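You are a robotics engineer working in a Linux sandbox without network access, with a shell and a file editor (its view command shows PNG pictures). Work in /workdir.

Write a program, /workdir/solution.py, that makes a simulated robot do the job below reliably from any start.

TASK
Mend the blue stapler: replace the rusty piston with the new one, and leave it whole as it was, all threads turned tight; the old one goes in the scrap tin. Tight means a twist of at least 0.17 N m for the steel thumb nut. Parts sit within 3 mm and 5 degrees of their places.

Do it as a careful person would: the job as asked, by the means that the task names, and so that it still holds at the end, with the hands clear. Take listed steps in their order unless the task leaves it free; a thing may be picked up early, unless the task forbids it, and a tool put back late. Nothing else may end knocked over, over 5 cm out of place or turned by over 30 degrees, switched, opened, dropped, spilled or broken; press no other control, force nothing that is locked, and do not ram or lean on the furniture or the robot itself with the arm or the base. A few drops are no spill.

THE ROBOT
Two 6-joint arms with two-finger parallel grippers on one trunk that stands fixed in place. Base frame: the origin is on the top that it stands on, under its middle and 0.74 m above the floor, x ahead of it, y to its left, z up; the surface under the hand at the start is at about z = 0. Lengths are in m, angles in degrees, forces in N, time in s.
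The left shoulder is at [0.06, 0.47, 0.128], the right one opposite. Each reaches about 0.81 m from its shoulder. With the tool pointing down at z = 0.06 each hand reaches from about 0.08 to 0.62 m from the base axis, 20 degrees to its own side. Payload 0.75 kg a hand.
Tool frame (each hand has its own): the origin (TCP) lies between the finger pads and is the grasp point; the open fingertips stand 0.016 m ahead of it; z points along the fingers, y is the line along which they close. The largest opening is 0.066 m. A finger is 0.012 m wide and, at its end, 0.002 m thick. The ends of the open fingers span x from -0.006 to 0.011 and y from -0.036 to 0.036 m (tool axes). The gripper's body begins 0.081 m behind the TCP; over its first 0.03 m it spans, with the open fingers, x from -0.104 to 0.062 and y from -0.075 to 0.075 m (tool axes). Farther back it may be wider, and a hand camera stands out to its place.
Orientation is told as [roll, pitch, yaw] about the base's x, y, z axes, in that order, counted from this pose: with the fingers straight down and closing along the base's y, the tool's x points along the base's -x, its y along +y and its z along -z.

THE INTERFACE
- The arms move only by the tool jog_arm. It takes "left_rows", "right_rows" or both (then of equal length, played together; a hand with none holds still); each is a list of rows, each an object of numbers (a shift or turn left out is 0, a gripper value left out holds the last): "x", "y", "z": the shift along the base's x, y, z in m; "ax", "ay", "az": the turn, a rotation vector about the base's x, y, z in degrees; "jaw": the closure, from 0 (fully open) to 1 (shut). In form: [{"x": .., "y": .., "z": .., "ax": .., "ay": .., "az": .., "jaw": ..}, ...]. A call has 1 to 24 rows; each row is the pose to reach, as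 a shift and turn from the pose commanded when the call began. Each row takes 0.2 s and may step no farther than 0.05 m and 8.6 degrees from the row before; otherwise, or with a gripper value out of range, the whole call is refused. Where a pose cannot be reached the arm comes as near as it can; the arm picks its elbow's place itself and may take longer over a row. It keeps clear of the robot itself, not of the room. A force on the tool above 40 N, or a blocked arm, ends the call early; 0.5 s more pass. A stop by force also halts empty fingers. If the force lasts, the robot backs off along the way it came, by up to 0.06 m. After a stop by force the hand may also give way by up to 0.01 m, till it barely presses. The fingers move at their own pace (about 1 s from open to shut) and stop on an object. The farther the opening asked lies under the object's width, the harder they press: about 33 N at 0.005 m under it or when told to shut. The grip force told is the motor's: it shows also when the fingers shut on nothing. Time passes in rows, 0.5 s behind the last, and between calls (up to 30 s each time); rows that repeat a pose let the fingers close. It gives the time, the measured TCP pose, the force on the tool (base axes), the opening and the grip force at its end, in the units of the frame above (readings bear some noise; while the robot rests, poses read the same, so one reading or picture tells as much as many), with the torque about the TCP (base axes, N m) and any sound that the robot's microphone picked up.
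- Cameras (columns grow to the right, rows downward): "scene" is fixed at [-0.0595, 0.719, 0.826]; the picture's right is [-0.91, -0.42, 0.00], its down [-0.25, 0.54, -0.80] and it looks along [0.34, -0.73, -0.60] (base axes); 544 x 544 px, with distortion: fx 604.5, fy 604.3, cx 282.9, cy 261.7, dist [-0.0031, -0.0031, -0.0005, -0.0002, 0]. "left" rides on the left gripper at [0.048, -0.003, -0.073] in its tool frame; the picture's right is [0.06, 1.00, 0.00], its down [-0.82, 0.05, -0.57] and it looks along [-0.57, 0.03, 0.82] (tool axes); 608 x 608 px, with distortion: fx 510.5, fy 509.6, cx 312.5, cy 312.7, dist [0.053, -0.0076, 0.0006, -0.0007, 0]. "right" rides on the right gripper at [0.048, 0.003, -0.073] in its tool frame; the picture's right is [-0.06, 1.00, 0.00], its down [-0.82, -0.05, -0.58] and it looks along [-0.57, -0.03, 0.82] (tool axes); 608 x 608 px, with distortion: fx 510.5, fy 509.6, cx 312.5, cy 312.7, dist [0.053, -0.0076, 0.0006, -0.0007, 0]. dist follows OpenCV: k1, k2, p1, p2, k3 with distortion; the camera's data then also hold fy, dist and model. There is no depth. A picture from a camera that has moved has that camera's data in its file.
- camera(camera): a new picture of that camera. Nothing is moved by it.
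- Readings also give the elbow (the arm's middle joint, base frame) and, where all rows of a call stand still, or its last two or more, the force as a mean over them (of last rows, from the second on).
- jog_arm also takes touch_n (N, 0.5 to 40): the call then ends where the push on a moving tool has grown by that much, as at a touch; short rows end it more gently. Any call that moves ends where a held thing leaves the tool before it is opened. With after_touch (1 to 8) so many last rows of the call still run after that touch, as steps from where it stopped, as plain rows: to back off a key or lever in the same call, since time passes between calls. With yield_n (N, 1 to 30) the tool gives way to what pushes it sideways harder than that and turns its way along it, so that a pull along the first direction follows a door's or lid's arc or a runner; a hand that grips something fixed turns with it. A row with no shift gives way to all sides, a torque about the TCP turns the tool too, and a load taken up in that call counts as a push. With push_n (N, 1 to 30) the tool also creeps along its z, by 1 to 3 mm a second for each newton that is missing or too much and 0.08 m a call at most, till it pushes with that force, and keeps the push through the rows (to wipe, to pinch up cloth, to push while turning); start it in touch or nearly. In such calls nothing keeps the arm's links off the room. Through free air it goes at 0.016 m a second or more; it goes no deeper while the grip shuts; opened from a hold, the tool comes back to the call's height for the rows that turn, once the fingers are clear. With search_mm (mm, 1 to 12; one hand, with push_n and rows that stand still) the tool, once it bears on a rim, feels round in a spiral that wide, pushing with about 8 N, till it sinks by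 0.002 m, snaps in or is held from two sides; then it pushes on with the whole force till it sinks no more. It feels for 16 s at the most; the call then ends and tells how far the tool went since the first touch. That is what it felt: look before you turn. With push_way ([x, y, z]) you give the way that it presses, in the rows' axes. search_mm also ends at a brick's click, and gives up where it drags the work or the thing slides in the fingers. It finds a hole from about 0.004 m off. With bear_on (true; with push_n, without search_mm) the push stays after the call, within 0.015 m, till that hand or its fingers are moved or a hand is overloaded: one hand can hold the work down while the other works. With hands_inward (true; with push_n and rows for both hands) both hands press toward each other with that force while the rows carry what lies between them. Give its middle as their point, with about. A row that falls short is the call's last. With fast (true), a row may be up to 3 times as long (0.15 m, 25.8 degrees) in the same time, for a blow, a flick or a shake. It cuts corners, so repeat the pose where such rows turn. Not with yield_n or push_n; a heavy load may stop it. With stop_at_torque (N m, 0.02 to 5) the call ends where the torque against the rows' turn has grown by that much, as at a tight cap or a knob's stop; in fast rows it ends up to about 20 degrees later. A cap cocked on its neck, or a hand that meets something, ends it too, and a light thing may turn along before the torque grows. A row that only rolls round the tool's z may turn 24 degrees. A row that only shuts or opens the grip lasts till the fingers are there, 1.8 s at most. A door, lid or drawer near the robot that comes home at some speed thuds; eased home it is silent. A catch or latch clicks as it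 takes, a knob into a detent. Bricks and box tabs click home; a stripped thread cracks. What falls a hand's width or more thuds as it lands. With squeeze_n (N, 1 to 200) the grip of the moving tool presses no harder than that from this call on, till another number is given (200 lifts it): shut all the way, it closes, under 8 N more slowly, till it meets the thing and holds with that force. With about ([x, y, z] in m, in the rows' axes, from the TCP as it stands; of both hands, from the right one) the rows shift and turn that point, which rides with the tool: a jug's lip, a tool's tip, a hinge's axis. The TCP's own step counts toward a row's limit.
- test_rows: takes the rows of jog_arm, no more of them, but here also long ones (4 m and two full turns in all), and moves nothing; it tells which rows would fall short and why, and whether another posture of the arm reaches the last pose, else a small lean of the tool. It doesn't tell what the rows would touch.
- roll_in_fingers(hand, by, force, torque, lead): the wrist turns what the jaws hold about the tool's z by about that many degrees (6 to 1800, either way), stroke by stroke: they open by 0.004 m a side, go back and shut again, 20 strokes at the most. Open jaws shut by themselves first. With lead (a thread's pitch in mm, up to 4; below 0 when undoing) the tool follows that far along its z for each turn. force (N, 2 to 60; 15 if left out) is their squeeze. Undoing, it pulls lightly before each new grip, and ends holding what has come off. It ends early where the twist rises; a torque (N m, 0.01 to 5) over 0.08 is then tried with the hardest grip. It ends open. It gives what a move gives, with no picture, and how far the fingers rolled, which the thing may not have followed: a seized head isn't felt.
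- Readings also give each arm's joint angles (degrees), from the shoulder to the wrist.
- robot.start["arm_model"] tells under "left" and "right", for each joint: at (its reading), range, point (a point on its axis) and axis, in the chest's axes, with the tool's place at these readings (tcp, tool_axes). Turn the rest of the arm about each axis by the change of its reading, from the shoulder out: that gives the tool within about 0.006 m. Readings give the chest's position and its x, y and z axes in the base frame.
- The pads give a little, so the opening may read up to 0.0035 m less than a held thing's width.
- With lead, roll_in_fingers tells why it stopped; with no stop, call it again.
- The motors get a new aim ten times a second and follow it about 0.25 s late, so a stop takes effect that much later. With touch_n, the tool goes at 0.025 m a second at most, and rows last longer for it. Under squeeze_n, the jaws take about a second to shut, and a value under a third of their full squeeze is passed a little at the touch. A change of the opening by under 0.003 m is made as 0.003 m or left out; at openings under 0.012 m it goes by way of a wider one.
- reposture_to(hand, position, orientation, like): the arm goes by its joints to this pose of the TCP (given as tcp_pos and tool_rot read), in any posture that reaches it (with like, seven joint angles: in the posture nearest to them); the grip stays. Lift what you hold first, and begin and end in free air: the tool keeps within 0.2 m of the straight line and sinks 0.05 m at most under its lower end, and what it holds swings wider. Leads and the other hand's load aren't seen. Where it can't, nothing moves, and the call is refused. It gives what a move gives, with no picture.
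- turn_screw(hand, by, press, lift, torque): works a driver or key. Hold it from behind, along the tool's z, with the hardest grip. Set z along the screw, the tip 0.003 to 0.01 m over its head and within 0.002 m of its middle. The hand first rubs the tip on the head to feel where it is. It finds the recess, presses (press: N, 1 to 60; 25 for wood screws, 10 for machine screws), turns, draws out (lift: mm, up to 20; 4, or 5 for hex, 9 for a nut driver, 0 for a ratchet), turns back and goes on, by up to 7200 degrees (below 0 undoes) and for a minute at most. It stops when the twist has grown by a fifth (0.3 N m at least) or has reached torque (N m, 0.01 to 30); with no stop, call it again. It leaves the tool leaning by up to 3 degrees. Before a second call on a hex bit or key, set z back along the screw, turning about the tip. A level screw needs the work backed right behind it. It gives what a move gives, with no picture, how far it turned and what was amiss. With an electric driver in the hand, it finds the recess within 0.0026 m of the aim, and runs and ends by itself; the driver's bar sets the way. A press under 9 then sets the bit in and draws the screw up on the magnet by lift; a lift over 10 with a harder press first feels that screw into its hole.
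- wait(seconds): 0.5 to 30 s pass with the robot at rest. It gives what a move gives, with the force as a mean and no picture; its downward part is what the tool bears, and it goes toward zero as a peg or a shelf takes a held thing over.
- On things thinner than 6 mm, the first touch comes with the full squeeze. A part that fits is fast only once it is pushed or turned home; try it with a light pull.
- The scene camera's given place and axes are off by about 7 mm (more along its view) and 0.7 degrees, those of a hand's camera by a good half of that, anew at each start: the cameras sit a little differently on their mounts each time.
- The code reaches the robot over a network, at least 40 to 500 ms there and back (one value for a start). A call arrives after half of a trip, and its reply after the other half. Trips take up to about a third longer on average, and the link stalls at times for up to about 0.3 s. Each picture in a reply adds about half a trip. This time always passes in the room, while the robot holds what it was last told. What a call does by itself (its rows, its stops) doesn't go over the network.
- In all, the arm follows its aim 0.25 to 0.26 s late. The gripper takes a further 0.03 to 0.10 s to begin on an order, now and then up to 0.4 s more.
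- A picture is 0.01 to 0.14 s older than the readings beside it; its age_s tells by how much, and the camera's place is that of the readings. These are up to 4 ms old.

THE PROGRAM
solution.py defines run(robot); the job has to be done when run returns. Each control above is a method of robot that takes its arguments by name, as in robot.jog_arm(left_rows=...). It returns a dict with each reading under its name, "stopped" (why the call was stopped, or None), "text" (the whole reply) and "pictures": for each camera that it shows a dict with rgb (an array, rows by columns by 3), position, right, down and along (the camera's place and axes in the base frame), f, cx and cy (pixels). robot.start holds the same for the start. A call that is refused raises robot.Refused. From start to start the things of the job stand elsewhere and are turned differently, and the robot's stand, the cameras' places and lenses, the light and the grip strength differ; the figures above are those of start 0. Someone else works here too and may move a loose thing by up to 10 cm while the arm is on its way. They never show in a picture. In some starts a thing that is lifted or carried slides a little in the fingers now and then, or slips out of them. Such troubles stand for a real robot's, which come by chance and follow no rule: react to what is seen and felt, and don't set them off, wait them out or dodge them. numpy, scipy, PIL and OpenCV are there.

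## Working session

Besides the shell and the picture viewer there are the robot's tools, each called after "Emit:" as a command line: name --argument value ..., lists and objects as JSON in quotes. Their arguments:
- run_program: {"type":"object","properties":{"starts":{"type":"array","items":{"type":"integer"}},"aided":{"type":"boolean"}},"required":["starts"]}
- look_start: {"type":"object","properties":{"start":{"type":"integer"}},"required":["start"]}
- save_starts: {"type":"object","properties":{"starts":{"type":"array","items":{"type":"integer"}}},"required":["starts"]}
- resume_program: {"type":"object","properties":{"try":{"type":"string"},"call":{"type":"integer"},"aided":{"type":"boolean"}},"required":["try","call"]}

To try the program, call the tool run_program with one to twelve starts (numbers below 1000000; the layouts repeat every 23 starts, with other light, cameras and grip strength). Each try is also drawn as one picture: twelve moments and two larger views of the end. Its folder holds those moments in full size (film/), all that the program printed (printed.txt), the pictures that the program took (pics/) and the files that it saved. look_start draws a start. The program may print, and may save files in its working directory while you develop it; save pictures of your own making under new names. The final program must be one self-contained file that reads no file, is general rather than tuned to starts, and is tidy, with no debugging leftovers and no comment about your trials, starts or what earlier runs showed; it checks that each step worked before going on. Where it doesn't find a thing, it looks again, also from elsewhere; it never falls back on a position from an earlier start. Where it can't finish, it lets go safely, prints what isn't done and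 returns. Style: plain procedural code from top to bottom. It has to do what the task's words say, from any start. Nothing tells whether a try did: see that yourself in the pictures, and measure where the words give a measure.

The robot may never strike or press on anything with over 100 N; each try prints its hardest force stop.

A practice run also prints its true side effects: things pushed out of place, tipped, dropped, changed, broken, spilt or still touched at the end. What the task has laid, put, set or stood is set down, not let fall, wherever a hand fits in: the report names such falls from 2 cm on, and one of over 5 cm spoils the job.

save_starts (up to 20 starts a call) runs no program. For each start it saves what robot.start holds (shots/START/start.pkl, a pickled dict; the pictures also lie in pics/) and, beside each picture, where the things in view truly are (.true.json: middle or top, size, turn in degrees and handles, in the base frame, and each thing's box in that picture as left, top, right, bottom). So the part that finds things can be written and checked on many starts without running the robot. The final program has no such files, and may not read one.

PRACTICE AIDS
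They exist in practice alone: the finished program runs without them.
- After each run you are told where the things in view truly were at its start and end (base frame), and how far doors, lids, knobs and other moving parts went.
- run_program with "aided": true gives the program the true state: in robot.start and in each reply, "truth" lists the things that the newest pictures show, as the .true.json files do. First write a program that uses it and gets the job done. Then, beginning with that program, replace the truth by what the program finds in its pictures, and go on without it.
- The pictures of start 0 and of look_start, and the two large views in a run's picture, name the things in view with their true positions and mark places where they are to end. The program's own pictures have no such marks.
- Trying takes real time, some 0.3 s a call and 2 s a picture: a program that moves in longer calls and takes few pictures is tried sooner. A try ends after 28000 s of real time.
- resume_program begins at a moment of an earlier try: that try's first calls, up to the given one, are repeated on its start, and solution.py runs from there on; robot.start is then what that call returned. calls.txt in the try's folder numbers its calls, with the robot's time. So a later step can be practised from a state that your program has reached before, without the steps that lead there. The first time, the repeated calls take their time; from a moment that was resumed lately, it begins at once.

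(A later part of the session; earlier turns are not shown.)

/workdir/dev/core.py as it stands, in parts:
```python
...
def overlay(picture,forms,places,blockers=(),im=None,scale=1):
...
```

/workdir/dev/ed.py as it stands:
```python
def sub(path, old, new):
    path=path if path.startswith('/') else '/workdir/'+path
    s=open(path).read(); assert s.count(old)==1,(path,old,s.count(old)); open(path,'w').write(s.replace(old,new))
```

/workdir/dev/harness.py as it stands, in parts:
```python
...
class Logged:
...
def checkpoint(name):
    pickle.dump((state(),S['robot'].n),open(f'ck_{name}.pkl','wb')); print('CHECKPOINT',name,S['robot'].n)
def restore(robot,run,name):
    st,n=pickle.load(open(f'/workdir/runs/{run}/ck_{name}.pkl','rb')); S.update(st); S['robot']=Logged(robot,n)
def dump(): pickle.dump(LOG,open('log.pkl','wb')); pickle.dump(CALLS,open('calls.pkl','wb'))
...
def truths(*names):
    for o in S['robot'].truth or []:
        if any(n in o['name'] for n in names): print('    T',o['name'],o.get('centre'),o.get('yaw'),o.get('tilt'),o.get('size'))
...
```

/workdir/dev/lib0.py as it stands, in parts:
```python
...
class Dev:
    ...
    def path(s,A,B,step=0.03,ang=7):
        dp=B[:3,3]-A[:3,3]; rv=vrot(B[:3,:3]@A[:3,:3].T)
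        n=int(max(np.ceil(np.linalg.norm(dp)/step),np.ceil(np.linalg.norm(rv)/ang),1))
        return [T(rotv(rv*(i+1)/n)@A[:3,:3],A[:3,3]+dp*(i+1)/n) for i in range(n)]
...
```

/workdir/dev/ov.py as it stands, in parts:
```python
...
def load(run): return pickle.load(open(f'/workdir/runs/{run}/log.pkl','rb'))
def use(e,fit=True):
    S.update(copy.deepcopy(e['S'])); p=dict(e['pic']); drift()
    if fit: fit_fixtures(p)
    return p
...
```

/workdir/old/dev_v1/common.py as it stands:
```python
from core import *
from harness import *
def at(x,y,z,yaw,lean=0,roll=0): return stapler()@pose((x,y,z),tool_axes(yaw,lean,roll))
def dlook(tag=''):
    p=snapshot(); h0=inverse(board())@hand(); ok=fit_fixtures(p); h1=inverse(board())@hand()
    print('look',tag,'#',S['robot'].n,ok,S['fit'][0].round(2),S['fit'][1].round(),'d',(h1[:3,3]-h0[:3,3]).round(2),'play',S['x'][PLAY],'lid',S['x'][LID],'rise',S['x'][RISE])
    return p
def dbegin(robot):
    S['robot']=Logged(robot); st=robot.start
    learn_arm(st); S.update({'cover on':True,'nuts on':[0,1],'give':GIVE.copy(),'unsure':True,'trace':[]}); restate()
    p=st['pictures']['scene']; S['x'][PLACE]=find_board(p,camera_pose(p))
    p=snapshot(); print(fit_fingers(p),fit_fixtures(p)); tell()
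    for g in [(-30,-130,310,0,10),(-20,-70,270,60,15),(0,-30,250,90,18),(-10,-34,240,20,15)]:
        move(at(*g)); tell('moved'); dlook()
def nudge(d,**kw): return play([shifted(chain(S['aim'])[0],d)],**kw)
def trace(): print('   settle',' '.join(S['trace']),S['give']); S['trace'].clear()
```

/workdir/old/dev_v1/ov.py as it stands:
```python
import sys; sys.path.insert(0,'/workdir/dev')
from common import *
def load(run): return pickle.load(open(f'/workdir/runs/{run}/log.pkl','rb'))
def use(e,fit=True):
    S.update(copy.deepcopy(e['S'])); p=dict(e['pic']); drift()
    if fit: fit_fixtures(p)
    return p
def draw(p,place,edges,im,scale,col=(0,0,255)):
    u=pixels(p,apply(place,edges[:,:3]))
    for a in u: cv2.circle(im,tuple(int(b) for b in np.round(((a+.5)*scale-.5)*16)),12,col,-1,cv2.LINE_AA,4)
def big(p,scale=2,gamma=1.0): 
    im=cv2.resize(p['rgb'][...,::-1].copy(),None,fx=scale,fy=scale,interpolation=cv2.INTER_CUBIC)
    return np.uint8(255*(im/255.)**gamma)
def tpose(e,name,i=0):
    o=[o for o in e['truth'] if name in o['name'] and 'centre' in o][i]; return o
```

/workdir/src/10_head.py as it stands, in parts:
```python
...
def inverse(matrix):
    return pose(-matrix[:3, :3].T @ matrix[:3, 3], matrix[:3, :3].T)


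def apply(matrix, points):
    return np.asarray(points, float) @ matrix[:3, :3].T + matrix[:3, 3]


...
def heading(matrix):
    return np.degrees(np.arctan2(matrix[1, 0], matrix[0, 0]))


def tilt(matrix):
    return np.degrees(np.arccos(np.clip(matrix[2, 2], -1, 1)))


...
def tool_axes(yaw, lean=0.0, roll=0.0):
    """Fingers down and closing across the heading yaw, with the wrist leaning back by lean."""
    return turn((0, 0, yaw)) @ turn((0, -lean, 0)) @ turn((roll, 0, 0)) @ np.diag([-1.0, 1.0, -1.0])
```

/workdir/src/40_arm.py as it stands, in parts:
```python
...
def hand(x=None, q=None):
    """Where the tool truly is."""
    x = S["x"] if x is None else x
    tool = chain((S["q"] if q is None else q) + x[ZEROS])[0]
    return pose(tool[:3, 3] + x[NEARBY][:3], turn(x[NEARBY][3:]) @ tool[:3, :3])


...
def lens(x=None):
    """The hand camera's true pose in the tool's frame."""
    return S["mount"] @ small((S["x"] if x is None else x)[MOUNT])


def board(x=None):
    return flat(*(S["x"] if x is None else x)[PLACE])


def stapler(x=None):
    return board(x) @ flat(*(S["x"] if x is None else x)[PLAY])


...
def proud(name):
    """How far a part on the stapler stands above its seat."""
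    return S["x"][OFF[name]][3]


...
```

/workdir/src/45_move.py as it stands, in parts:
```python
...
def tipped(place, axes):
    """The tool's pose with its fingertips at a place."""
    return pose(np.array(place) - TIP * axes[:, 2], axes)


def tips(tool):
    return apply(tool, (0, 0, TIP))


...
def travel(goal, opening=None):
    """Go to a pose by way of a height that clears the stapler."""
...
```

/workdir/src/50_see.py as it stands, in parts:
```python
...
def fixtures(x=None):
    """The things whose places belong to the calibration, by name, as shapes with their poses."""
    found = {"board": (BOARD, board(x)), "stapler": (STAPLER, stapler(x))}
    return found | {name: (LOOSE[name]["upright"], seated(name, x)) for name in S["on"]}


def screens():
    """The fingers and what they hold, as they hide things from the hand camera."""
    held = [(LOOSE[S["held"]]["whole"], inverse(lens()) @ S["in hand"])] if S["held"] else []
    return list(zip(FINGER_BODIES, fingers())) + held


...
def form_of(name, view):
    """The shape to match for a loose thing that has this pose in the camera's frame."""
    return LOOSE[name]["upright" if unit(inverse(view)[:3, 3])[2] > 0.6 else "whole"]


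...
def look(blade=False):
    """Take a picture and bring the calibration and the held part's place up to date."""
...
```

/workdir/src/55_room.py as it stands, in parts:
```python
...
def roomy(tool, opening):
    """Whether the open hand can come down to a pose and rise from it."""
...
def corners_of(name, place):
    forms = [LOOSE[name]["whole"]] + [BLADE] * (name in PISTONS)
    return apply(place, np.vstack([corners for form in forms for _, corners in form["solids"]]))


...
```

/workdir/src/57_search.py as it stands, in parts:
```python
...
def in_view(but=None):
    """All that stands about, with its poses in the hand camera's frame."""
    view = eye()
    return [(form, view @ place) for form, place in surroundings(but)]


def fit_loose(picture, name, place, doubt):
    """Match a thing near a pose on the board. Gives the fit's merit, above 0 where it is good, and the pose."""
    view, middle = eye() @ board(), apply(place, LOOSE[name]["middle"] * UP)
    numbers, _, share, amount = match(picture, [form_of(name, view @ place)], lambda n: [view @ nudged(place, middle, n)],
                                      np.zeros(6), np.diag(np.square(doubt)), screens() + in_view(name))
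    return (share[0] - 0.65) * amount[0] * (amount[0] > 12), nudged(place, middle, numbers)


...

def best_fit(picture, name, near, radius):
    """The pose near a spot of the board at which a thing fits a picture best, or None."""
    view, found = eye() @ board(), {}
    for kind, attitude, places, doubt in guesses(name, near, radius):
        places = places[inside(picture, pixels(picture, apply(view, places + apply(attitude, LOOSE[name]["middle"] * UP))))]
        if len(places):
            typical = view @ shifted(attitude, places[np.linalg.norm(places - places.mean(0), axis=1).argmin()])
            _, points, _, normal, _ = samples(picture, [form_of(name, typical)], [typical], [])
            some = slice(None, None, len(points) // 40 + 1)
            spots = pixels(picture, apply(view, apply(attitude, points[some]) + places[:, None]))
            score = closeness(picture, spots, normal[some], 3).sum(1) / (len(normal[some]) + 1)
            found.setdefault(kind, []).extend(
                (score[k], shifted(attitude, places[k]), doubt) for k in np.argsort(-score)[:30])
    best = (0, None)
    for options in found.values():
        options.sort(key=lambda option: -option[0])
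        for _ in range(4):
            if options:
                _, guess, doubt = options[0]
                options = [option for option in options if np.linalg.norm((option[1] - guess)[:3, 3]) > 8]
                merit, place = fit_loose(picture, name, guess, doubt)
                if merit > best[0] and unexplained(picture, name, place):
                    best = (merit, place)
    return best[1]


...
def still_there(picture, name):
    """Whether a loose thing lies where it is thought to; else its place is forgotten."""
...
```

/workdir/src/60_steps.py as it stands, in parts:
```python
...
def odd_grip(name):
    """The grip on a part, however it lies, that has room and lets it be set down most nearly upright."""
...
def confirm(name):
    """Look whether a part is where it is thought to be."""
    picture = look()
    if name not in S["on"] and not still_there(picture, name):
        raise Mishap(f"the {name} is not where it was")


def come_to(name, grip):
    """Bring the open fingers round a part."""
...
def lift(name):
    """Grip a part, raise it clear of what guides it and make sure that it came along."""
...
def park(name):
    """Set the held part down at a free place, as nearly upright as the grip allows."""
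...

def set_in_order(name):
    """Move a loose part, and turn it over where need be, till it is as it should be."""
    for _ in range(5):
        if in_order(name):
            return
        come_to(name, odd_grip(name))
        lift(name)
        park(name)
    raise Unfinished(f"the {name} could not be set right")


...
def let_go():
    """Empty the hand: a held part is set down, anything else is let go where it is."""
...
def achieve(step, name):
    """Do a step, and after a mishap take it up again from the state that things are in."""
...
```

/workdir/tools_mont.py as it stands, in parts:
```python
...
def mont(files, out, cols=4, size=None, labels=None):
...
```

```bash
cd /workdir; for f in core common full harness build ed tr t_plan ov; do echo "#### $f"; cat dev/$f.py; done; echo; cat solution.py | head -30; ls old old/v3 old/v3/*
```

```text
#### core
import sys,pickle,time,glob,os,json
sys.path.insert(0,'/workdir/dev'); sys.path.insert(0,'/workdir')
import build
from tools_mont import mont
exec(compile(build.source(),'core_src','exec'))
np.set_printoptions(precision=2,suppress=True,linewidth=200)
def overlay(picture,forms,places,blockers=(),im=None,scale=1):
    if im is None:
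        im=picture['rgb'][...,::-1].copy()
        if scale!=1: im=cv2.resize(im,None,fx=scale,fy=scale,interpolation=cv2.INTER_CUBIC)
    owner,pts,spots,normal,w=samples(picture,forms,places,list(blockers))
    if len(spots):
        off,found=edge_offsets(picture,spots,normal,2)
        for u,o,f in zip(spots,off,found):
            cv2.circle(im,tuple(int(a) for a in np.round(((u+.5)*scale-.5)*16)),16,(0,255,0) if f and abs(o)<1.2 else (0,0,255),-1,cv2.LINE_AA,4)
    return im
def wire(picture,things,im,col=(255,255,0),scale=1):
    for form,place in things:
        for planes,pts in form['solids']:
            P=apply(place,pts); P=P[P[:,2]>3]
            if len(P)<3: continue
            h=cv2.convexHull((pixels(picture,P).clip(-3000,3000)*scale).astype(np.int32)); cv2.polylines(im,[h],True,col,1)
    return im
def hidden(points,things): return last_cover(points,things)>0
#### common
"""Wraps the real source with logging, for practice runs."""
import core, harness, functools, traceback
from core import *
from harness import *
DEPTH=[0]
def clock(): return S['robot'].last.get('clock',0)
def say(*a): print('#%d t%.0f'%(S['robot'].n,clock()),' '*DEPTH[0],*a)
def brief(a): return ' '.join(str(x) if isinstance(x,(str,int)) else '%.1f'%x if isinstance(x,float) else '' for x in a)
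def watch(name,after=None,before=False):
    f=getattr(core,name)
    @functools.wraps(f)
    def g(*a,**k):
        if before: say('>',name,brief(a))
        n0=S['robot'].n if 'robot' in S else 0
        DEPTH[0]+=before
        try: r=f(*a,**k)
        finally: DEPTH[0]-=before
        if after: after(r,a,k,n0)
        return r
    setattr(core,name,g); globals()[name]=g
def state_line():
    h=inverse(stapler())@hand(); r=S['robot'].last
    s='tips %s lean %s w %.1f'%(core.tips(h).round(1),np.degrees(h[:2,2]).round(1),S['width'])
    if S['held']:
        w=h@S['in hand']; s='foot %s tilt %s yaw %.1f w %.1f'%(w[:3,3].round(1),np.degrees(w[:2,2]).round(1),heading(w),S['width'])
    return s+' F %s'%r.get('right_force')
LAST=[]
def a_match(r,a,k,n0): LAST.append((r[0],r[2],r[3]))
def a_fix(r,a,k,n0):
    _,sh,am=LAST[-1]; LAST.clear()
    say('fit',' '.join('%s:%.2f/%d'%(n[:5].replace(' ',''),s,m) for n,s,m in zip(fixtures(),sh,am) if m>0),'OK' if S['seen'] else 'FAILED','play',S['x'][PLAY].round(1),'proud',' '.join('%.1f'%proud(n) for n in S['on']))
def a_held(r,a,k,n0):
    say('held',S['held'],[(n.round(1),s.round(2)[0],int(m[0])) for n,s,m in LAST],state_line()); LAST.clear()
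    truths({'old piston':'rusty','new piston':'new p','near nut':'nut','far nut':'nut'}.get(S['held'],S['held']))
def a_lying(r,a,k,n0):
    n,s,m=LAST[-1]; LAST.clear(); say('lying',a[1],r,n.round(1),s.round(2),m.round(), (board()@S['lying'][a[1]])[:3,3].round(1) if r else '')
def a_settle(r,a,k,n0):
    pt=a[3] if len(a)>3 else (0,0,16.5); say('settled in',S['robot'].n-n0,'err',(apply(hand(),pt)-apply(a[0],pt)).round(1),'give',S['give'].round(1))
def a_state(tag): return lambda r,a,k,n0: say(tag,brief(a),'' if isinstance(r,dict) or r is None else r,state_line())
def a_roll(r,a,k,n0):
    if S['width']<30: say('roll %.0f'%a[0],'q6 %.1f lead %.2f twist %.2f'%(S['q'][5],(S['aim']-S['q'])[5],S['twist']),state_line())
def a_move(r,a,k,n0):
    if k.get('step',30)<=6: say('moved',state_line())
watch('match',a_match); watch('fit_fixtures',a_fix); watch('fit_held',a_held); watch('fit_lying',a_lying); watch('settle',a_settle)
watch('roll',a_roll); watch('move',a_move)
for n in ('shut','circle'): watch(n,a_state(n))
for n in ('come_to','lift','park','scrap','put_in','sink','unscrew','screw_on','tighten','release'): watch(n,a_state('< '+n),True)
def steps(first=0,last=99):
    for k,(step,name) in enumerate(core.STEPS):
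        if first<=k<=last:
            say('=====',step.__name__,name); step(name); checkpoint('s%d'%k)
def guarded(f):
    try: f()
    except Exception: traceback.print_exc(file=sys.stdout)
    finally: dump()
#### full
import sys; sys.path.insert(0,'/workdir/dev')
from common import *
def run(robot):
    def go():
        begin(Logged(robot)); checkpoint('begin'); steps()
    guarded(go)
#### harness
import core, pickle, copy, numpy as np, traceback
from core import S
LOG=[];CALLS=[]
class Logged:
    def __init__(s,robot,n=0,quiet=False): s._r=robot; s.n=n; s.start=robot.start; s.Refused=robot.Refused; s.last=robot.start; s.quiet=quiet; s.truth=None
    def __getattr__(s,name):
        f=getattr(s._r,name)
        def g(**kw):
            s.n+=1
            r=f(**kw)
            CALLS.append(dict(n=s.n,name=name,kw=kw,r={k:v for k,v in r.items() if k!='pictures'},aim=S.get('aim',np.zeros(6)).copy()))
            if name=='camera':
                s.truth=r.get('truth')
                LOG.append(dict(n=s.n,pic={k:v for k,v in r['pictures'][kw['camera']].items()},cam=kw['camera'],truth=r.get('truth'),S=state(),r=s.last))
            else:
                if 'right_tcp_pos' in r: s.last={k:v for k,v in r.items() if k!='pictures'}
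                extra=[l for l in r['text'].split('\n') if not l.startswith(('left_','right_','chest','clock')) and 'joints allow' not in l and l.strip()]
                if extra and not s.quiet: print('   !',s.n,name,r.get('clock'),extra)
            return r
        return g
def state(): return copy.deepcopy({k:v for k,v in S.items() if k!='robot'})
def checkpoint(name):
    pickle.dump((state(),S['robot'].n),open(f'ck_{name}.pkl','wb')); print('CHECKPOINT',name,S['robot'].n)
def restore(robot,run,name):
    st,n=pickle.load(open(f'/workdir/runs/{run}/ck_{name}.pkl','rb')); S.update(st); S['robot']=Logged(robot,n)
def dump(): pickle.dump(LOG,open('log.pkl','wb')); pickle.dump(CALLS,open('calls.pkl','wb'))
def tell(tag=''):
    r=S['robot'].last; h=core.inverse(core.stapler())@core.hand()
    print(tag,'#%d t%.0f'%(S['robot'].n,r['clock']),'p',h[:3,3].round(1),'tilt',np.degrees(h[:2,2]).round(1),'yaw %.1f'%core.wrapped(core.heading(h)+180),'w %.1f g %.1f'%(S['width'],r['right_gripper_force']),'F',r['right_force'],'M',r['right_ft_torque'],'lead',(S['aim']-S['q']).round(2),'q',S['q'].round(1))
def truths(*names):
    for o in S['robot'].truth or []:
        if any(n in o['name'] for n in names): print('    T',o['name'],o.get('centre'),o.get('yaw'),o.get('tilt'),o.get('size'))
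def restore_log(robot,run,n):
    e=[e for e in pickle.load(open(f'/workdir/runs/{run}/log.pkl','rb')) if e['n']==n][0]
    S.update(e['S']); S['robot']=Logged(robot,n); S['robot'].last=e['r']
#### build
import glob
def source(upto='99'):
    return ''.join(open(f).read() for f in sorted(glob.glob('/workdir/src/*.py')) if f.split('/')[-1][:2]<=upto)
if __name__=='__main__':
    open('/workdir/solution.py','w').write(source().rstrip()+'\n')
#### ed
def sub(path, old, new):
    path=path if path.startswith('/') else '/workdir/'+path
    s=open(path).read(); assert s.count(old)==1,(path,old,s.count(old)); open(path,'w').write(s.replace(old,new))
#### tr
import sys,pickle
run=sys.argv[1]; key=sys.argv[2]; lo=int(sys.argv[3]); hi=int(sys.argv[4])
for e in pickle.load(open(f'/workdir/runs/{run}/log.pkl','rb')):
    if lo<=e['n']<=hi:
        print(e['n'],[(o['name'][:12],o.get('centre'),o.get('yaw'),o.get('tilt')) for o in e['truth'] or [] if any(k in o['name'] for k in key.split(',')) and 'centre' in o])
#### t_plan
from ov import *
import core
def setup(run,ck):
    st,n=pickle.load(open(f'/workdir/runs/{run}/ck_{ck}.pkl','rb')); S.update(copy.deepcopy(st))
def desc(tool):
    q=readings_for(tool,READY)[0]; return 'slant %2.0f%s q %s'%(180-tilt(tool),'+' if tool[2,0]<0 else '-',q[3:].round().astype(int))
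def sim(name,place):
    S['lying'][name]=place; t=time.time(); out=[]
    for k in range(5):
        if in_order(name): out.append('OK'); break
        try: g=odd_grip(name)
        except Unfinished: out.append('NO GRIP'); break
        tool=where(name)@g; S['in hand']=inverse(g); del S['lying'][name]; S['held']=name
        p=next((p for p in berths(name) if roomy(holding(board()@p),PARTS[name]['opening'])),None)
        if p is None: out.append(desc(tool)+' NO BERTH'); S['held']=None; break
        out.append(desc(tool)+' > %s %.0f '%(p[:2,3].round().astype(int),tilt(p))+desc(holding(board()@p))); S['held']=None
        S['lying'][name]=p if tilt(p)>1 or name in('cover','new piston') else pose(p[:3,3])
    else: out.append('LOOP')
    return out,time.time()-t
if __name__=='__main__':
    rng=np.random.default_rng(int(sys.argv[1]))
    for k in range(int(sys.argv[2])):
        run=['026_start101','026_start105'][k%2]; setup(run,'s3')
        name=rng.choice(['near nut','far nut','valve','cover','old piston','new piston'])
        if name in S['on']: S['on'].remove(name)
        S['lying'].pop(name,None)
        while True:
            spot=np.array([rng.uniform(-210,-65),rng.uniform(-250,120),0]); spot[2]=floor(spot[None])[0]
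            pitch=rng.choice(LOOSE[name]['rests']); yaw=rng.uniform(-180,180) if pitch%180 or name=='cover' else 0
            p=resting(name,spot,yaw,pitch); c=corners_of(name,p)
            if np.ptp(floor(block(*zip(c.min(0)[:2],c.max(0)[:2]),(0,0),3)))<1: break
        out,t=sim(name,p); print(run[-3:],name,spot.round().astype(int),'yaw %.0f pitch %d'%(yaw,pitch),'%.0fs'%t,' | '.join(out))
#### ov
import sys; sys.path.insert(0,'/workdir/dev')
from core import *
import copy
def load(run): return pickle.load(open(f'/workdir/runs/{run}/log.pkl','rb'))
def use(e,fit=True):
    S.update(copy.deepcopy(e['S'])); p=dict(e['pic']); drift()
    if fit: fit_fixtures(p)
    return p
def draw(p,place,edges,im,scale,col=(0,0,255)):
    u=pixels(p,apply(place,edges[:,:3]))
    for a in u: cv2.circle(im,tuple(int(b) for b in np.round(((a+.5)*scale-.5)*16)),12,col,-1,cv2.LINE_AA,4)
def big(p,scale=2,gamma=1.0): 
    im=cv2.resize(p['rgb'][...,::-1].copy(),None,fx=scale,fy=scale,interpolation=cv2.INTER_CUBIC)
    return np.uint8(255*(im/255.)**gamma)
def tpose(e,name,i=0):
    o=[o for o in e['truth'] if name in o['name'] and 'centre' in o][i]; return o

import sys; sys.path.insert(0,'/workdir/dev')
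from common import *
def run(robot):
    def go():
        begin(Logged(robot)); checkpoint('begin')
        try: steps()
        except Unfinished as e:
            say('ASTRAY',e,state_line()); traceback.print_exc(file=sys.stdout); checkpoint('astray')
            if S['held']: return
            jaws(66); look(); truths('nut','valve','cover','piston','tin')
            S['robot'].camera(camera='scene')
            for v in ((-110,-220,225,90,-25),(-110,-60,225,90,-25),(-110,80,225,90,-10),(60,40,225,60,0),(70,-80,225,45,-10),(60,-220,225,30,-25)):
                travel(over_stapler(*v)); look()
            truths('nut','valve','cover','piston','tin')
    guarded(go)
old/v3/an_err.py
old/v3/an_fing.py
old/v3/an_fric.py
old/v3/an_steps.py
old/v3/an_steps2.py
old/v3/an_steps3.py
old/v3/an_steps4.py
old/v3/ba.py
old/v3/ba2.py
old/v3/build.py
old/v3/common.py
old/v3/core.py
old/v3/ed.py
old/v3/fit_fing.py
old/v3/fit_head.py
old/v3/full.py
old/v3/geo0.py
old/v3/harness.py
old/v3/lib0.py
old/v3/ov.py
old/v3/shapefit.py
old/v3/t_blade.py
old/v3/t_blade2.py
old/v3/t_board.py
old/v3/t_body.py
old/v3/t_cal.py
old/v3/t_held.py
old/v3/t_mount.py
old/v3/tr.py

old:
dev_v1
src_v1
v3

old/v3:
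an_err.py
an_fing.py
an_fric.py
an_steps.py
an_steps2.py
an_steps3.py
an_steps4.py
ba.py
ba2.py
build.py
common.py
core.py
ed.py
fit_fing.py
fit_head.py
full.py
geo0.py
harness.py
lib0.py
ov.py
shapefit.py
src
t_blade.py
t_blade2.py
t_board.py
t_body.py
t_cal.py
t_held.py
t_mount.py
tr.py

old/v3/src:
10_head.py
20_shapes.py
30_match.py
40_arm.py
45_move.py
50_see.py
60_steps.py
```

View /workdir/start0/pics/000_scene.png

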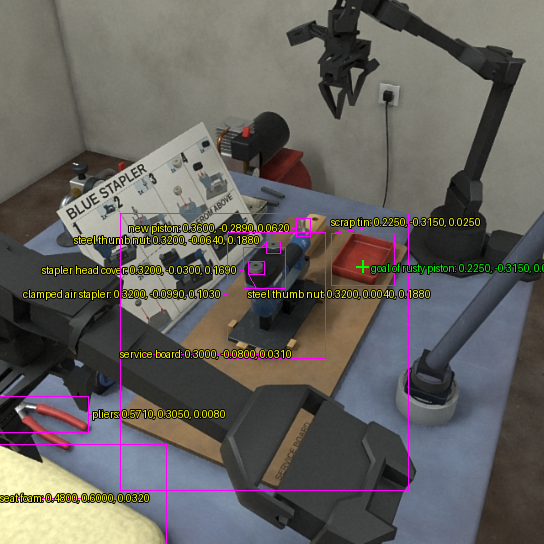

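```bash
cd /workdir; cat old/v3/src/60_steps.py | sed -n 1,60p; cat tools_mont.py; cat dev/shapefit.py
```

```text
# ---------------------------------------------------------------- taking and putting

PARKING = {"valve": (-120, -175), "near nut": (-120, -120), "far nut": (-120, -70), "cover": (-120, 20)}


def over_stapler(x, y, z, yaw, lean):
    return eased(stapler() @ pose((x, y, z), tool_axes(yaw, lean)))


def survey():
    """Find the board and calibrate the arm by looking at it from several sides."""
    picture = S["robot"].start["pictures"]["scene"]
    S["x"][PLACE] = find_board(picture, camera_pose(picture))
    restate()
    picture = snapshot()
    fit_fingers(picture)
    fit_fixtures(picture)
    missing = {"board", "cover", *NUTS}
    for view in (-30, -130, 310, 0, 10), (-20, -70, 270, 60, 15), (0, -30, 250, 90, 18), (-20, -34, 250, 20, 0):
        move(over_stapler(*view))
        look()
        missing -= set(S["seen"])
    if missing:
        raise Unfinished("the stapler was not found")


def where(name):
    return seated(name) if name in S["on"] else board() @ S["lying"][name]


def grip_on(name, place, aside=-1.5):
    """The tool's pose for holding a part at a place. The wrist leans back as far as it must at the part's seat."""
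    part = PARTS[name]
    top = seated(name)
    top[2, 3] = max(part["entry"], HEAD_TOP) + 6
    for lean in np.arange(18 if name == "new piston" else 0, 40, 0.5):
        grip = tipped(part["tips"] * UP, tool_axes(90, lean)) @ pose((aside, 0, 0))
        if easy(top @ grip):
            return place @ grip
    raise Unfinished(f"the seat of the {name} is out of reach")


def shut(name, squeeze):
    """Close the fingers on a part, with the arm at ease."""
    rest = chain(S["q"] + S["give"] + (0, 0.6, 0, 0, 0, 0))[0]
    play([commanded(), rest], 0, squeeze_n=squeeze)
    if abs(S["width"] - PARTS[name]["width"]) > 3:
        jaws(PARTS[name]["opening"])
        raise Astray(f"the fingers missed the {name}")


def confirm(name):
    """Look whether a part is where it is thought to be."""
    picture = look()
    if name not in S["on"] and not fit_lying(picture, name, S["lying"][name]):
        raise Astray(f"the {name} is not where it was")


def come_to(name, aside=-1.5):
    """Bring the open fingers round a part."""
import sys, cv2, numpy as np
def mont(files, out, cols=4, size=None, labels=None):
    ims=[]
    for i,f in enumerate(files):
        im=cv2.imread(f) if isinstance(f,str) else f.copy()
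        if size: im=cv2.resize(im,(size,size),interpolation=cv2.INTER_AREA if size<im.shape[0] else cv2.INTER_CUBIC)
        lab=labels[i] if labels else (f[-28:] if isinstance(f,str) else str(i))
        cv2.putText(im,lab,(4,14),0,0.45,(0,255,255),1)
        ims.append(im)
    h=max(i.shape[0] for i in ims); w=max(i.shape[1] for i in ims)
    rows=(len(ims)+cols-1)//cols
    M=np.zeros((rows*h,cols*w,3),np.uint8)
    for i,im in enumerate(ims):
        M[i//cols*h:i//cols*h+im.shape[0], i%cols*w:i%cols*w+im.shape[1]]=im
    cv2.imwrite(out,M)
if __name__=='__main__':
    mont(sys.argv[4:],sys.argv[1],int(sys.argv[2]),int(sys.argv[3]) or None)
import sys; sys.path.insert(0,'/workdir/dev')
from ov import *
from scipy.optimize import least_squares
def shapefit(views,build,p0,names,reach=(5,3,2.5),cam=(0.6,0.15),extra=None):
    """views: (picture, view pose of the frame, blockers). build(params)-> shape with constant sample counts."""
    p=np.array(p0,float); n=len(p); d=np.zeros((len(views),6))
    for r in reach:
        data=[]
        for (pic,V,bl),dd in zip(views,d):
            W=V@small(dd); f=build(p); E=edges_seen(f,W); P=apply(W,E[:,:3]); spots=pixels(pic,P)
            al=(pixels(pic,P+0.1*E[:,3:6]@W[:3,:3].T)-spots)
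            keep=(P[:,2]>20)&inside(pic,spots); keep&=~hidden(P,[(f,W)]+bl)
            normal=unit(al)[:,::-1]*(-1,1); off,found=edge_offsets(pic,spots,normal,r)
            keep&=found; data.append((keep,spots+off[:,None]*normal,normal))
        def res(v):
            f=build(v[:n]); out=[]
            for (pic,V,bl),dd,(keep,u,normal) in zip(views,v[n:].reshape(-1,6),data):
                W=V@small(dd); E=edges_seen(f,W)
                out.append(((pixels(pic,apply(W,E[:,:3]))-u)*normal).sum(1)[keep])
                out.append(dd/np.repeat(cam,3)*1.5)
            out.append((v[:n]-p0)/3)
            return np.concatenate(out)
        s=least_squares(res,np.r_[p,d.ravel()],loss='soft_l1',f_scale=.5,diff_step=None,x_scale=1.0)
        p,d=s.x[:n],s.x[n:].reshape(-1,6)
    sd=np.sqrt(np.diag(np.linalg.inv(s.jac.T@s.jac)))[:n]
    print(' '.join(f'{a}={b:.2f}±{c:.2f}' for a,b,c in zip(names.split(),p,sd)),'rms',np.sqrt(np.median(s.fun**2)).round(2)); print(d)
    return p,[V@small(dd) for (_,V,_),dd in zip(views,d)]
def circ(r,z,c=(0,0),n=40):
    e=rim(1,z,(0,0),2*np.pi/n*0.9999); e[:,:2]=e[:,:2]*r+c; e[:,6]*=r; return e
def rrect(a,b,r,z,n=7):
    out=[]
    for sx,sy in ((1,1),(-1,1),(-1,-1),(1,-1)):
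        t=np.linspace(0,np.pi/2,n); out.append(np.c_[sx*(a-r+r*np.cos(t)),sy*(b-r+r*np.sin(t)),z+0*t,-sx*np.sin(t),sy*np.cos(t),0*t,4+0*t])
    for sx in (1,-1):
        t=np.linspace(-1,1,12)*(b-r-2); out.append(np.c_[sx*a+0*t,t,z+0*t,0*t,1+0*t,0*t,4+0*t])
    return np.vstack(out)
```

```bash
cd /workdir; cat > dev/common.py <<'EOF'
"""Wraps the real source with logging, for practice runs."""
import core, harness, functools, traceback, builtins
from core import *
from harness import *
DEPTH=[0]
def clock(): return S['robot'].last.get('clock',0)
def say(*a): log('#%d t%.0f'%(S['robot'].n,clock()),' '*DEPTH[0],*a)
def loud(*a):
    say(*a); builtins.print('#%d'%S['robot'].n,*a)
core.print=loud
def brief(a): return ' '.join(str(x) if isinstance(x,(str,int)) else '%.1f'%x if isinstance(x,float) else getattr(x,'__name__','') for x in a)
def watch(name,after=None,before=False):
    f=getattr(core,name)
    @functools.wraps(f)
    def g(*a,**k):
        if before: say('>',name,brief(a))
        n0=S['robot'].n if 'robot' in S else 0
        DEPTH[0]+=before
        try: r=f(*a,**k)
        finally: DEPTH[0]-=before
        if after: after(r,a,k,n0)
        return r
    setattr(core,name,g); globals()[name]=g
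def state_line():
    h=inverse(stapler())@hand(); r=S['robot'].last
    s='tips %s lean %s w %.1f'%(core.tips(h).round(1),np.degrees(h[:2,2]).round(1),S['width'])
    if S['held']:
        w=h@S['in hand']; s='foot %s tilt %s yaw %.1f w %.1f'%(w[:3,3].round(1),np.degrees(w[:2,2]).round(1),heading(w),S['width'])
    return s+' F %s'%r.get('right_force')
KEY={'old piston':'rusty','new piston':'new p','near nut':'nut','far nut':'nut'}
def show(name,place):
    w=board()@place; c=corners_of(name,w); return 'board %s tilt %.0f axis %.0f base-mid %s'%(place[:3,3].round(1),tilt(place),np.degrees(np.arctan2(place[1,2],place[0,2])),((c.min(0)+c.max(0))/2).round())
LAST=[]
def a_match(r,a,k,n0): LAST.append((r[0],r[2],r[3]))
def a_fix(r,a,k,n0):
    _,sh,am=LAST[-1]; LAST.clear()
    say('fit',' '.join('%s:%.2f/%d'%(n[:5].replace(' ',''),s,m) for n,s,m in zip(fixtures(),sh,am) if m>0),'OK' if S['seen'] else 'FAILED','play',S['x'][PLAY].round(1),'proud',' '.join('%.1f'%proud(n) for n in S['on']))
def a_held(r,a,k,n0):
    say('held',S['held'],[(n.round(1),s.round(2)[0],int(m[0])) for n,s,m in LAST],state_line()); LAST.clear()
    truths(KEY.get(S['held'],S['held']))
def a_still(r,a,k,n0):
    say('still',a[1],r,[(n.round(1),s.round(2)[0],int(m[0])) for n,s,m in LAST[-2:]], show(a[1],S['lying'][a[1]]) if a[1] in S['lying'] else ''); LAST.clear()
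    truths(KEY.get(a[1],a[1]))
def a_best(r,a,k,n0):
    say('best_fit',a[1],np.round(a[2]),a[3],None if r is None else show(a[1],r)); LAST.clear(); truths(KEY.get(a[1],a[1]))
def a_settle(r,a,k,n0):
    pt=a[3] if len(a)>3 else (0,0,16.5); say('settled in',S['robot'].n-n0,'err',(apply(hand(),pt)-apply(a[0],pt)).round(1),'give',S['give'].round(1))
def a_state(tag): return lambda r,a,k,n0: say(tag,brief(a),'' if isinstance(r,(dict,np.ndarray)) or r is None else r,state_line())
def a_roll(r,a,k,n0):
    if S['width']<30: say('roll %.0f'%a[0],'q6 %.1f lead %.2f twist %.2f'%(S['q'][5],(S['aim']-S['q'])[5],S['twist']),state_line())
def a_move(r,a,k,n0):
    if k.get('step',30)<=6: say('moved',state_line())
def a_step(r,a,k,n0): checkpoint('n%d'%S['robot'].n)
watch('match',a_match); watch('fit_fixtures',a_fix); watch('fit_held',a_held); watch('still_there',a_still); watch('best_fit',a_best); watch('settle',a_settle)
watch('roll',a_roll); watch('move',a_move)
for n in ('shut','circle'): watch(n,a_state(n))
for n in ('come_to','lift','park','scrap','put_in','sink','unscrew','screw_on','tighten','release','search','set_in_order','let_go','odd_grip'): watch(n,a_state('< '+n),True)
watch('achieve',a_step,True); watch('begin',a_step)
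def steps(first=0,last=99):
    for k,(step,name) in enumerate(core.STEPS):
        if first<=k<=last: core.achieve(step,name)
def guarded(f):
    try: f()
    except Exception:
        log(traceback.format_exc()); builtins.print(traceback.format_exc()[-900:]); checkpoint('crash')
    finally: dump()
EOF
python3 - <<'EOF'
import sys; sys.path.insert(0,'/workdir/dev')
from ed import sub
sub('dev/harness.py',"LOG=[];CALLS=[]","LOG=[];CALLS=[]\ndef log(*a):\n    with open('trace.txt','a') as f: print(*a,file=f)")
sub('dev/harness.py',"print('   !',s.n","log('   !',s.n")
sub('dev/harness.py',"print('CHECKPOINT'","log('CHECKPOINT'")
sub('dev/harness.py',"print('    T'","log('    T'")
sub('dev/harness.py',"    print(tag,'#%d","    log(tag,'#%d")
EOF
cat > dev/full.py <<'EOF'
import sys; sys.path.insert(0,'/workdir/dev')
from common import *
def run(robot):
    guarded(lambda: core.run(Logged(robot)))
EOF
grep -n CHECKPOINT runs/026_start101/printed.txt runs/026_start107/printed.txt; python3 - <<'EOF'
import pickle
for r in ('026_start107','026_start109','026_start112','025_start13'):
    L=pickle.load(open(f'/workdir/runs/{r}/log.pkl','rb'))
    print(r,[(e['n'],e['cam'][0]) for e in L[-12:]], list(L[-1]['S'].keys()))
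EOF
```

```text
runs/026_start101/printed.txt:6:CHECKPOINT begin 15
runs/026_start101/printed.txt:63:CHECKPOINT s0 87
runs/026_start101/printed.txt:120:CHECKPOINT s1 168
runs/026_start101/printed.txt:143:CHECKPOINT s2 191
runs/026_start101/printed.txt:166:CHECKPOINT s3 213
runs/026_start101/printed.txt:191:CHECKPOINT s4 241
runs/026_start101/printed.txt:224:CHECKPOINT s5 272
runs/026_start101/printed.txt:257:CHECKPOINT s6 304
runs/026_start101/printed.txt:290:CHECKPOINT s7 338
runs/026_start101/printed.txt:393:CHECKPOINT s8 488
runs/026_start101/printed.txt:484:CHECKPOINT s9 608
runs/026_start107/printed.txt:6:CHECKPOINT begin 15
runs/026_start107/printed.txt:63:CHECKPOINT s0 85
runs/026_start107/printed.txt:120:CHECKPOINT s1 162
runs/026_start107/printed.txt:143:CHECKPOINT s2 184
runs/026_start107/printed.txt:166:CHECKPOINT s3 206
runs/026_start107/printed.txt:191:CHECKPOINT s4 235
runs/026_start107/printed.txt:224:CHECKPOINT s5 266
runs/026_start107/printed.txt:257:CHECKPOINT s6 296
runs/026_start107/printed.txt:297:CHECKPOINT astray 312
026_start107 [(296, 'r'), (301, 'r'), (304, 'r'), (311, 'r'), (315, 'r'), (316, 's'), (322, 'r'), (327, 'r'), (332, 'r'), (337, 'r'), (342, 'r'), (347, 'r')] ['on', 'held', 'lying', 'give', 'unsure', 'rest', 'limits', 'pivots', 'axes', 'tool', 'mount', 'x', 'spread', 'q', 'aim', 'seen from', 'width', 'twist', 'seen', 'in hand']
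026_start109 [(437, 'r'), (449, 'r'), (460, 'r'), (464, 'r'), (467, 'r'), (468, 's'), (473, 'r'), (478, 'r'), (483, 'r'), (488, 'r'), (493, 'r'), (498, 'r')] ['on', 'held', 'lying', 'give', 'unsure', 'rest', 'limits', 'pivots', 'axes', 'tool', 'mount', 'x', 'spread', 'q', 'aim', 'seen from', 'width', 'twist', 'seen', 'in hand']
026_start112 [(413, 'r'), (421, 'r'), (434, 'r'), (438, 'r'), (441, 'r'), (442, 's'), (447, 'r'), (452, 'r'), (456, 'r'), (461, 'r'), (466, 'r'), (470, 'r')] ['on', 'held', 'lying', 'give', 'unsure', 'rest', 'limits', 'pivots', 'axes', 'tool', 'mount', 'x', 'spread', 'q', 'aim', 'seen from', 'width', 'twist', 'seen', 'in hand']
025_start13 [(369, 'r'), (375, 'r'), (381, 'r'), (387, 'r'), (393, 'r'), (400, 'r'), (406, 'r'), (413, 'r'), (427, 'r'), (431, 'r'), (434, 'r'), (441, 'r')] ['on', 'held', 'lying', 'give', 'unsure', 'rest', 'limits', 'pivots', 'axes', 'tool', 'mount', 'x', 'spread', 'q', 'aim', 'seen from', 'width', 'twist', 'seen', 'in hand']
```

```bash
cd /workdir; cat > dev/t_search.py <<'EOF'
from ov import *
def centre_spot(p):
    cam=inverse(board())@hand()@lens(); ray=cam[:3,:3]@(0,-0.15,1); s=cam[:3,3]
    return (s+ray*(12-s[2])/ray[2])*(1,1,0)
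def mid(name,place):
    c=corners_of(name,board()@place); return (c.min(0)+c.max(0))/2
KEY={'old piston':'rusty','new piston':'new p','near nut':'nut','far nut':'nut'}
def tr(e,name): return [(np.round(np.array(o['centre'])*1000),o.get('tilt')) for o in e['truth'] or [] if KEY.get(name,name) in o['name'] and 'centre' in o]
if __name__=='__main__':
  for run,name,n0 in (('026_start107','cover',312),('026_start109','near nut',462),('026_start112','near nut',436)):
    for e in load(run):
        if e['n']<n0 or e['cam']!='right': continue
        p=use(e); S['lying'].pop(name,None); t=time.time()
        r=best_fit(p,name,centre_spot(p),150)
        print(run,e['n'],name,centre_spot(p).round(),None if r is None else (mid(name,r).round(1),round(tilt(r))),tr(e,name),'%.1fs'%(time.time()-t))
EOF
cd dev; python3 t_search.py
```

```text
026_start107 315 cover [-117.   97.    0.] (array([199.5, -10.5,  24.1]), 0) [(array([200., -10.,  24.]), 0)] 4.0s
026_start107 322 cover [-102. -226.    0.] (array([ 288.1, -153. ,   32.7]), 180) [(array([200., -10.,  24.]), 0)] 4.1s
026_start107 327 cover [-106.  -68.    0.] (array([199.4, -10.2,  24. ]), 180) [(array([200., -10.,  24.]), 0)] 3.9s
026_start107 332 cover [-90. 183.   0.] None [(array([200., -10.,  24.]), 0)] 3.9s
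026_start107 337 cover [148. 172.   0.] None [(array([200., -10.,  24.]), 0)] 2.1s
026_start107 342 cover [106. -52.   0.] (array([345.1, -47.7,  32.7]), 0) [(array([200., -10.,  24.]), 0)] 2.3s
026_start107 347 cover [  58. -229.    0.] (array([ 346. , -166.9,   32.7]), 0) [(array([200., -10.,  24.]), 0)] 2.5s
026_start109 464 near nut [-116.  -99.    0.] None [(array([368.,   3., 188.]), 0), (array([ 272., -219.,   19.]), 0)] 1.1s
026_start109 467 near nut [-116. -100.    0.] None [(array([368.,   3., 188.]), 0), (array([ 272., -219.,   19.]), 0)] 1.7s
026_start109 473 near nut [ -98. -227.    0.] (array([ 269.3, -216.8,   19.1]), 0) [(array([368.,   3., 188.]), 0), (array([ 272., -219.,   19.]), 0)] 2.3s
026_start109 478 near nut [-103.  -68.    0.] None [(array([368.,   3., 188.]), 0), (array([ 272., -219.,   19.]), 0)] 2.4s
026_start109 483 near nut [-83. 198.   0.] (array([205.1, 222.5,  23.9]), 90) [(array([368.,   3., 188.]), 0)] 2.6s
026_start109 488 near nut [179. 211.   0.] None [(array([368.,   3., 188.]), 0)] 1.3s
026_start109 493 near nut [144. -16.   0.] None [(array([368.,   3., 188.]), 0)] 1.4s
026_start109 498 near nut [  71. -224.    0.] None [(array([368.,   3., 188.]), 0)] 1.7s
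026_start112 438 near nut [-116.  -89.    0.] None [(array([319.,   3., 188.]), 0), (array([ 200., -211.,   19.]), 0)] 1.5s
026_start112 441 near nut [-116.  -90.    0.] None [(array([319.,   3., 188.]), 0), (array([ 200., -211.,   19.]), 0)] 1.9s
026_start112 447 near nut [-101. -218.    0.] (array([ 194.8, -210. ,   19.1]), 0) [(array([319.,   3., 188.]), 0), (array([ 200., -211.,   19.]), 0)] 2.4s
026_start112 452 near nut [-102.  -59.    0.] None [(array([319.,   3., 188.]), 0), (array([ 200., -211.,   19.]), 0)] 2.0s
026_start112 456 near nut [-88. 194.   0.] (array([154.3, 221.6,  23.9]), 90) [(array([319.,   3., 188.]), 0)] 2.6s
026_start112 461 near nut [160. 187.   0.] None [(array([319.,   3., 188.]), 0)] 1.5s
026_start112 466 near nut [120. -43.   0.] None [(array([319.,   3., 188.]), 0)] 1.6s
026_start112 470 near nut [  66. -226.    0.] None [(array([319.,   3., 188.]), 0)] 1.6s
```

```bash
cd /workdir/dev; cat > /tmp/v.py <<'EOF'
import sys; sys.path.insert(0,'/workdir/dev')
from t_search import *
ims=[];labs=[]
for run,name,ns in (('026_start107','cover',(322,342,347)),('026_start109','near nut',(473,483,464))):
    for e in load(run):
        if e['n'] not in ns: continue
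        p=use(e); S['lying'].pop(name,None)
        r=best_fit(p,name,centre_spot(p),150)
        im=p['rgb'][...,::-1].copy()
        if r is not None:
            v=eye()@board()@r
            im=overlay(p,[form_of(name,v)],[v],screens()+in_view(name))
            print(fit_loose(p,name,r,RESTING)[0])
        ims.append(im); labs.append(f'{run} {e["n"]}')
mont(ims,'/workdir/tmp/m.png',3,None,labs)
EOF
python3 /tmp/v.py
```

```text
-0.40408782531699816
1.1732391448074173
2.6167668288980925
7.1042562101797575
1.5626691645726138
```

View /workdir/tmp/m.png

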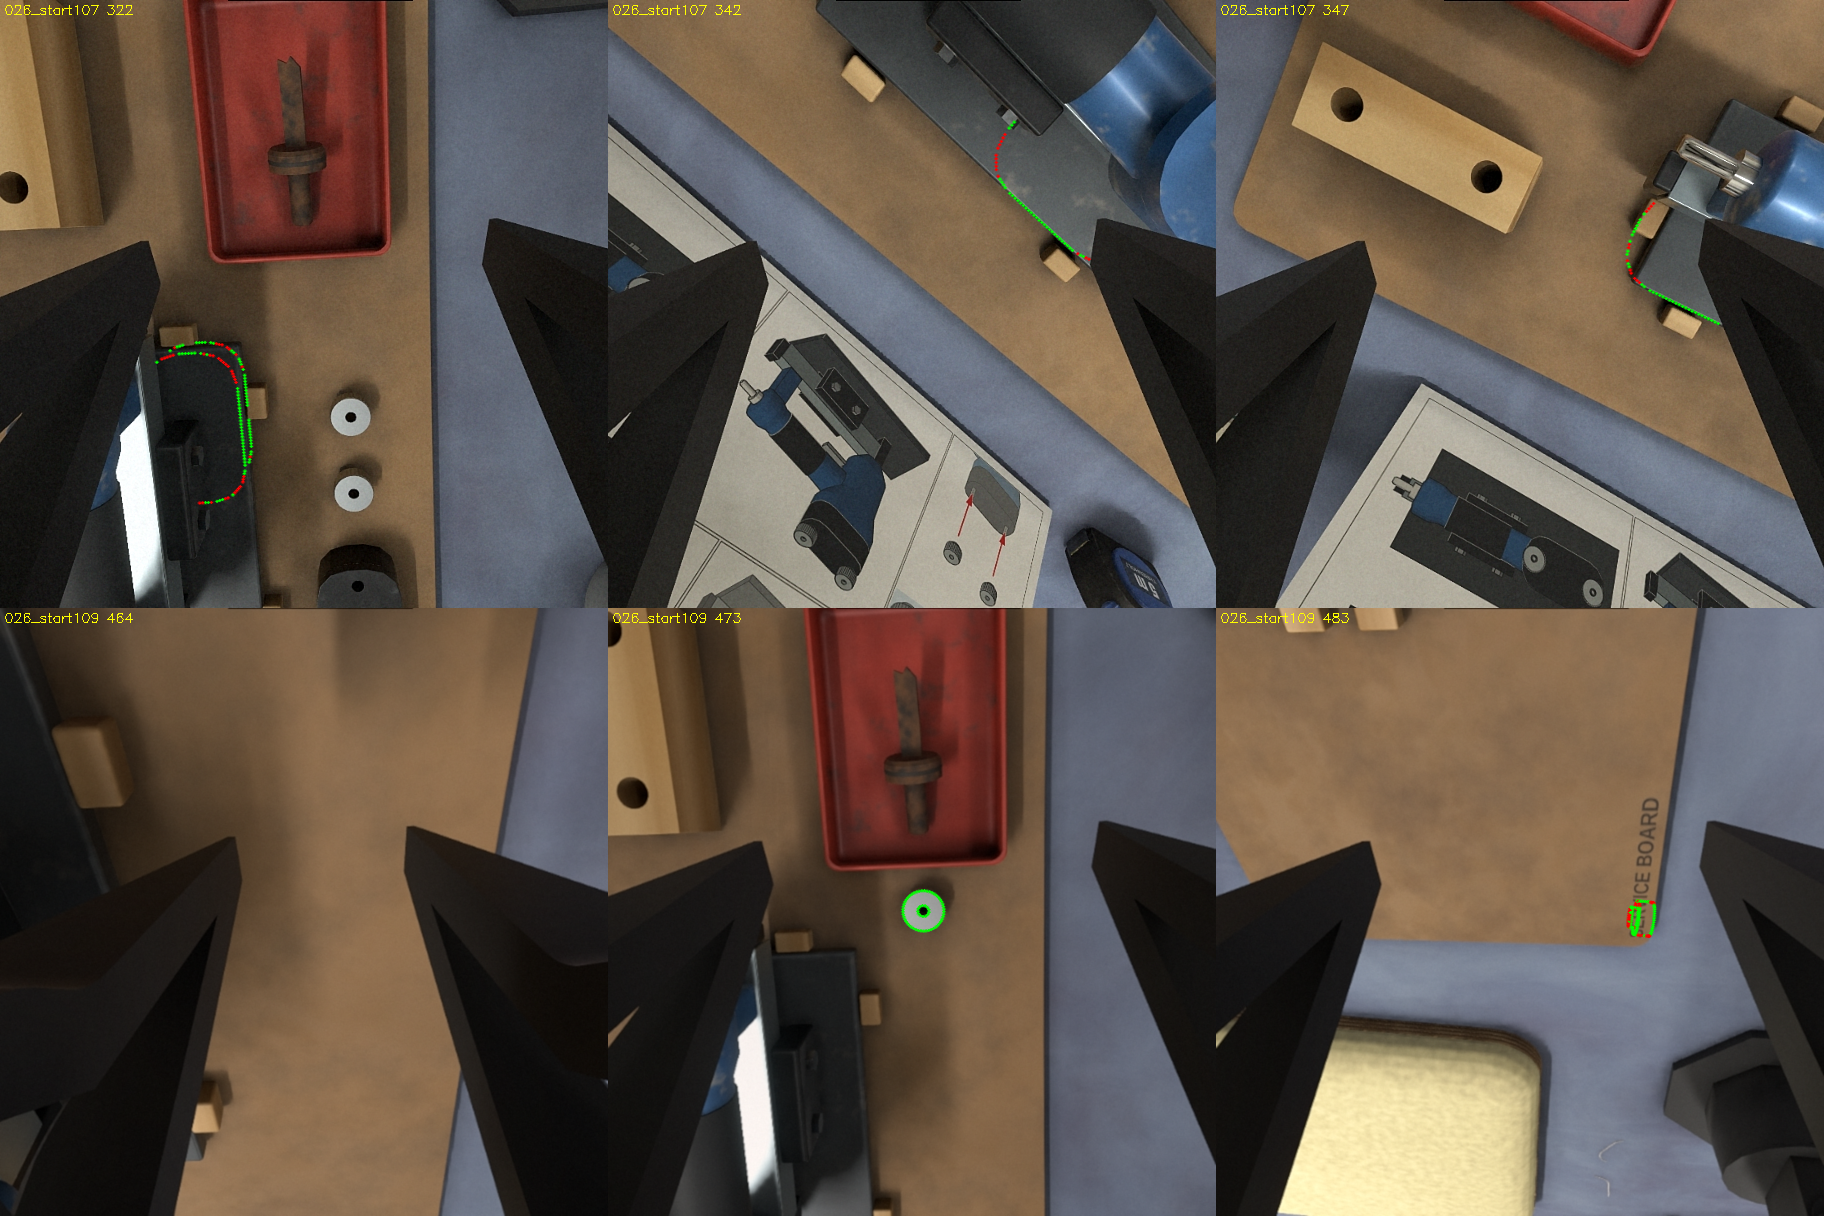

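```bash
cd /workdir; python3 - <<'EOF'
import pickle,numpy as np
np.set_printoptions(precision=1,suppress=True)
st,n=pickle.load(open('runs/026_start101/ck_s3.pkl','rb')); print(n,st['on'],{k:v[:3,3] for k,v in st['lying'].items()})
EOF
grep -h "lying" runs/026_start10[1-4]/printed.txt | awk '{$1="";$2="";print}' | sed 's/\[.*\] \[\([0-9. ]*\)\] \[\([0-9. ]*\)\] .*/\1 \2/' | sort | uniq | head -70 | column -c 200
cat > solution.py <<'EOF'
import sys; sys.path.insert(0,'/workdir/dev')
from common import *
def views(name):
    mid=corners_of(name,S['lying'][name]).mean(0); ax=S['lying'][name][:3,2]
    n=0
    for yaw,lean in ((90,0),(30,0),(150,0),(-30,0),(-90,0),(-150,0),(90,25),(-90,25),(0,25),(180,25)):
        tool=board()@tipped(mid+(0,0,45),tool_axes(yaw,lean))
        if roomy(tool,66) and n<5:
            travel(tool,66); look(); say('VIEW',name,show(name,S['lying'][name])); truths(KEY.get(name,name)); n+=1
def run(robot):
    def go():
        restore(robot,'026_start101','s3')
        core.confirm=lambda name: (lambda p,keep: name in S['on'] or still_there(p,name) or S['lying'].__setitem__(name,keep))(look(),S['lying'].get(name))
        real=core.pitches
        for name in ('far nut','valve','cover'):
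            try:
                for target in (90,180):
                    core.pitches=lambda n: [(0,s*target) for s in ((1,-1) if target%180 else (1,))]
                    come_to(name,core.odd_grip(name)); lift(name); park(name); views(name); checkpoint('n%d'%S['robot'].n)
            except (Mishap,Unfinished) as e:
                loud('EXC',e); core.pitches=real; let_go()
    guarded(go)
EOF
```

```text
213 ['old piston'] {'tin': array([ -95., -285.,   12.]), 'new piston': array([  40., -259.,   20.]), 'near nut': array([-118.3, -120. ,   12. ]), 'far nut': array([-119.3,  -69.7,   12. ]), 'cover': array([-120.1,   20.1,   12. ]), 'valve': array([-118.3, -173.7,   12. ])}bash: column: command not found
```

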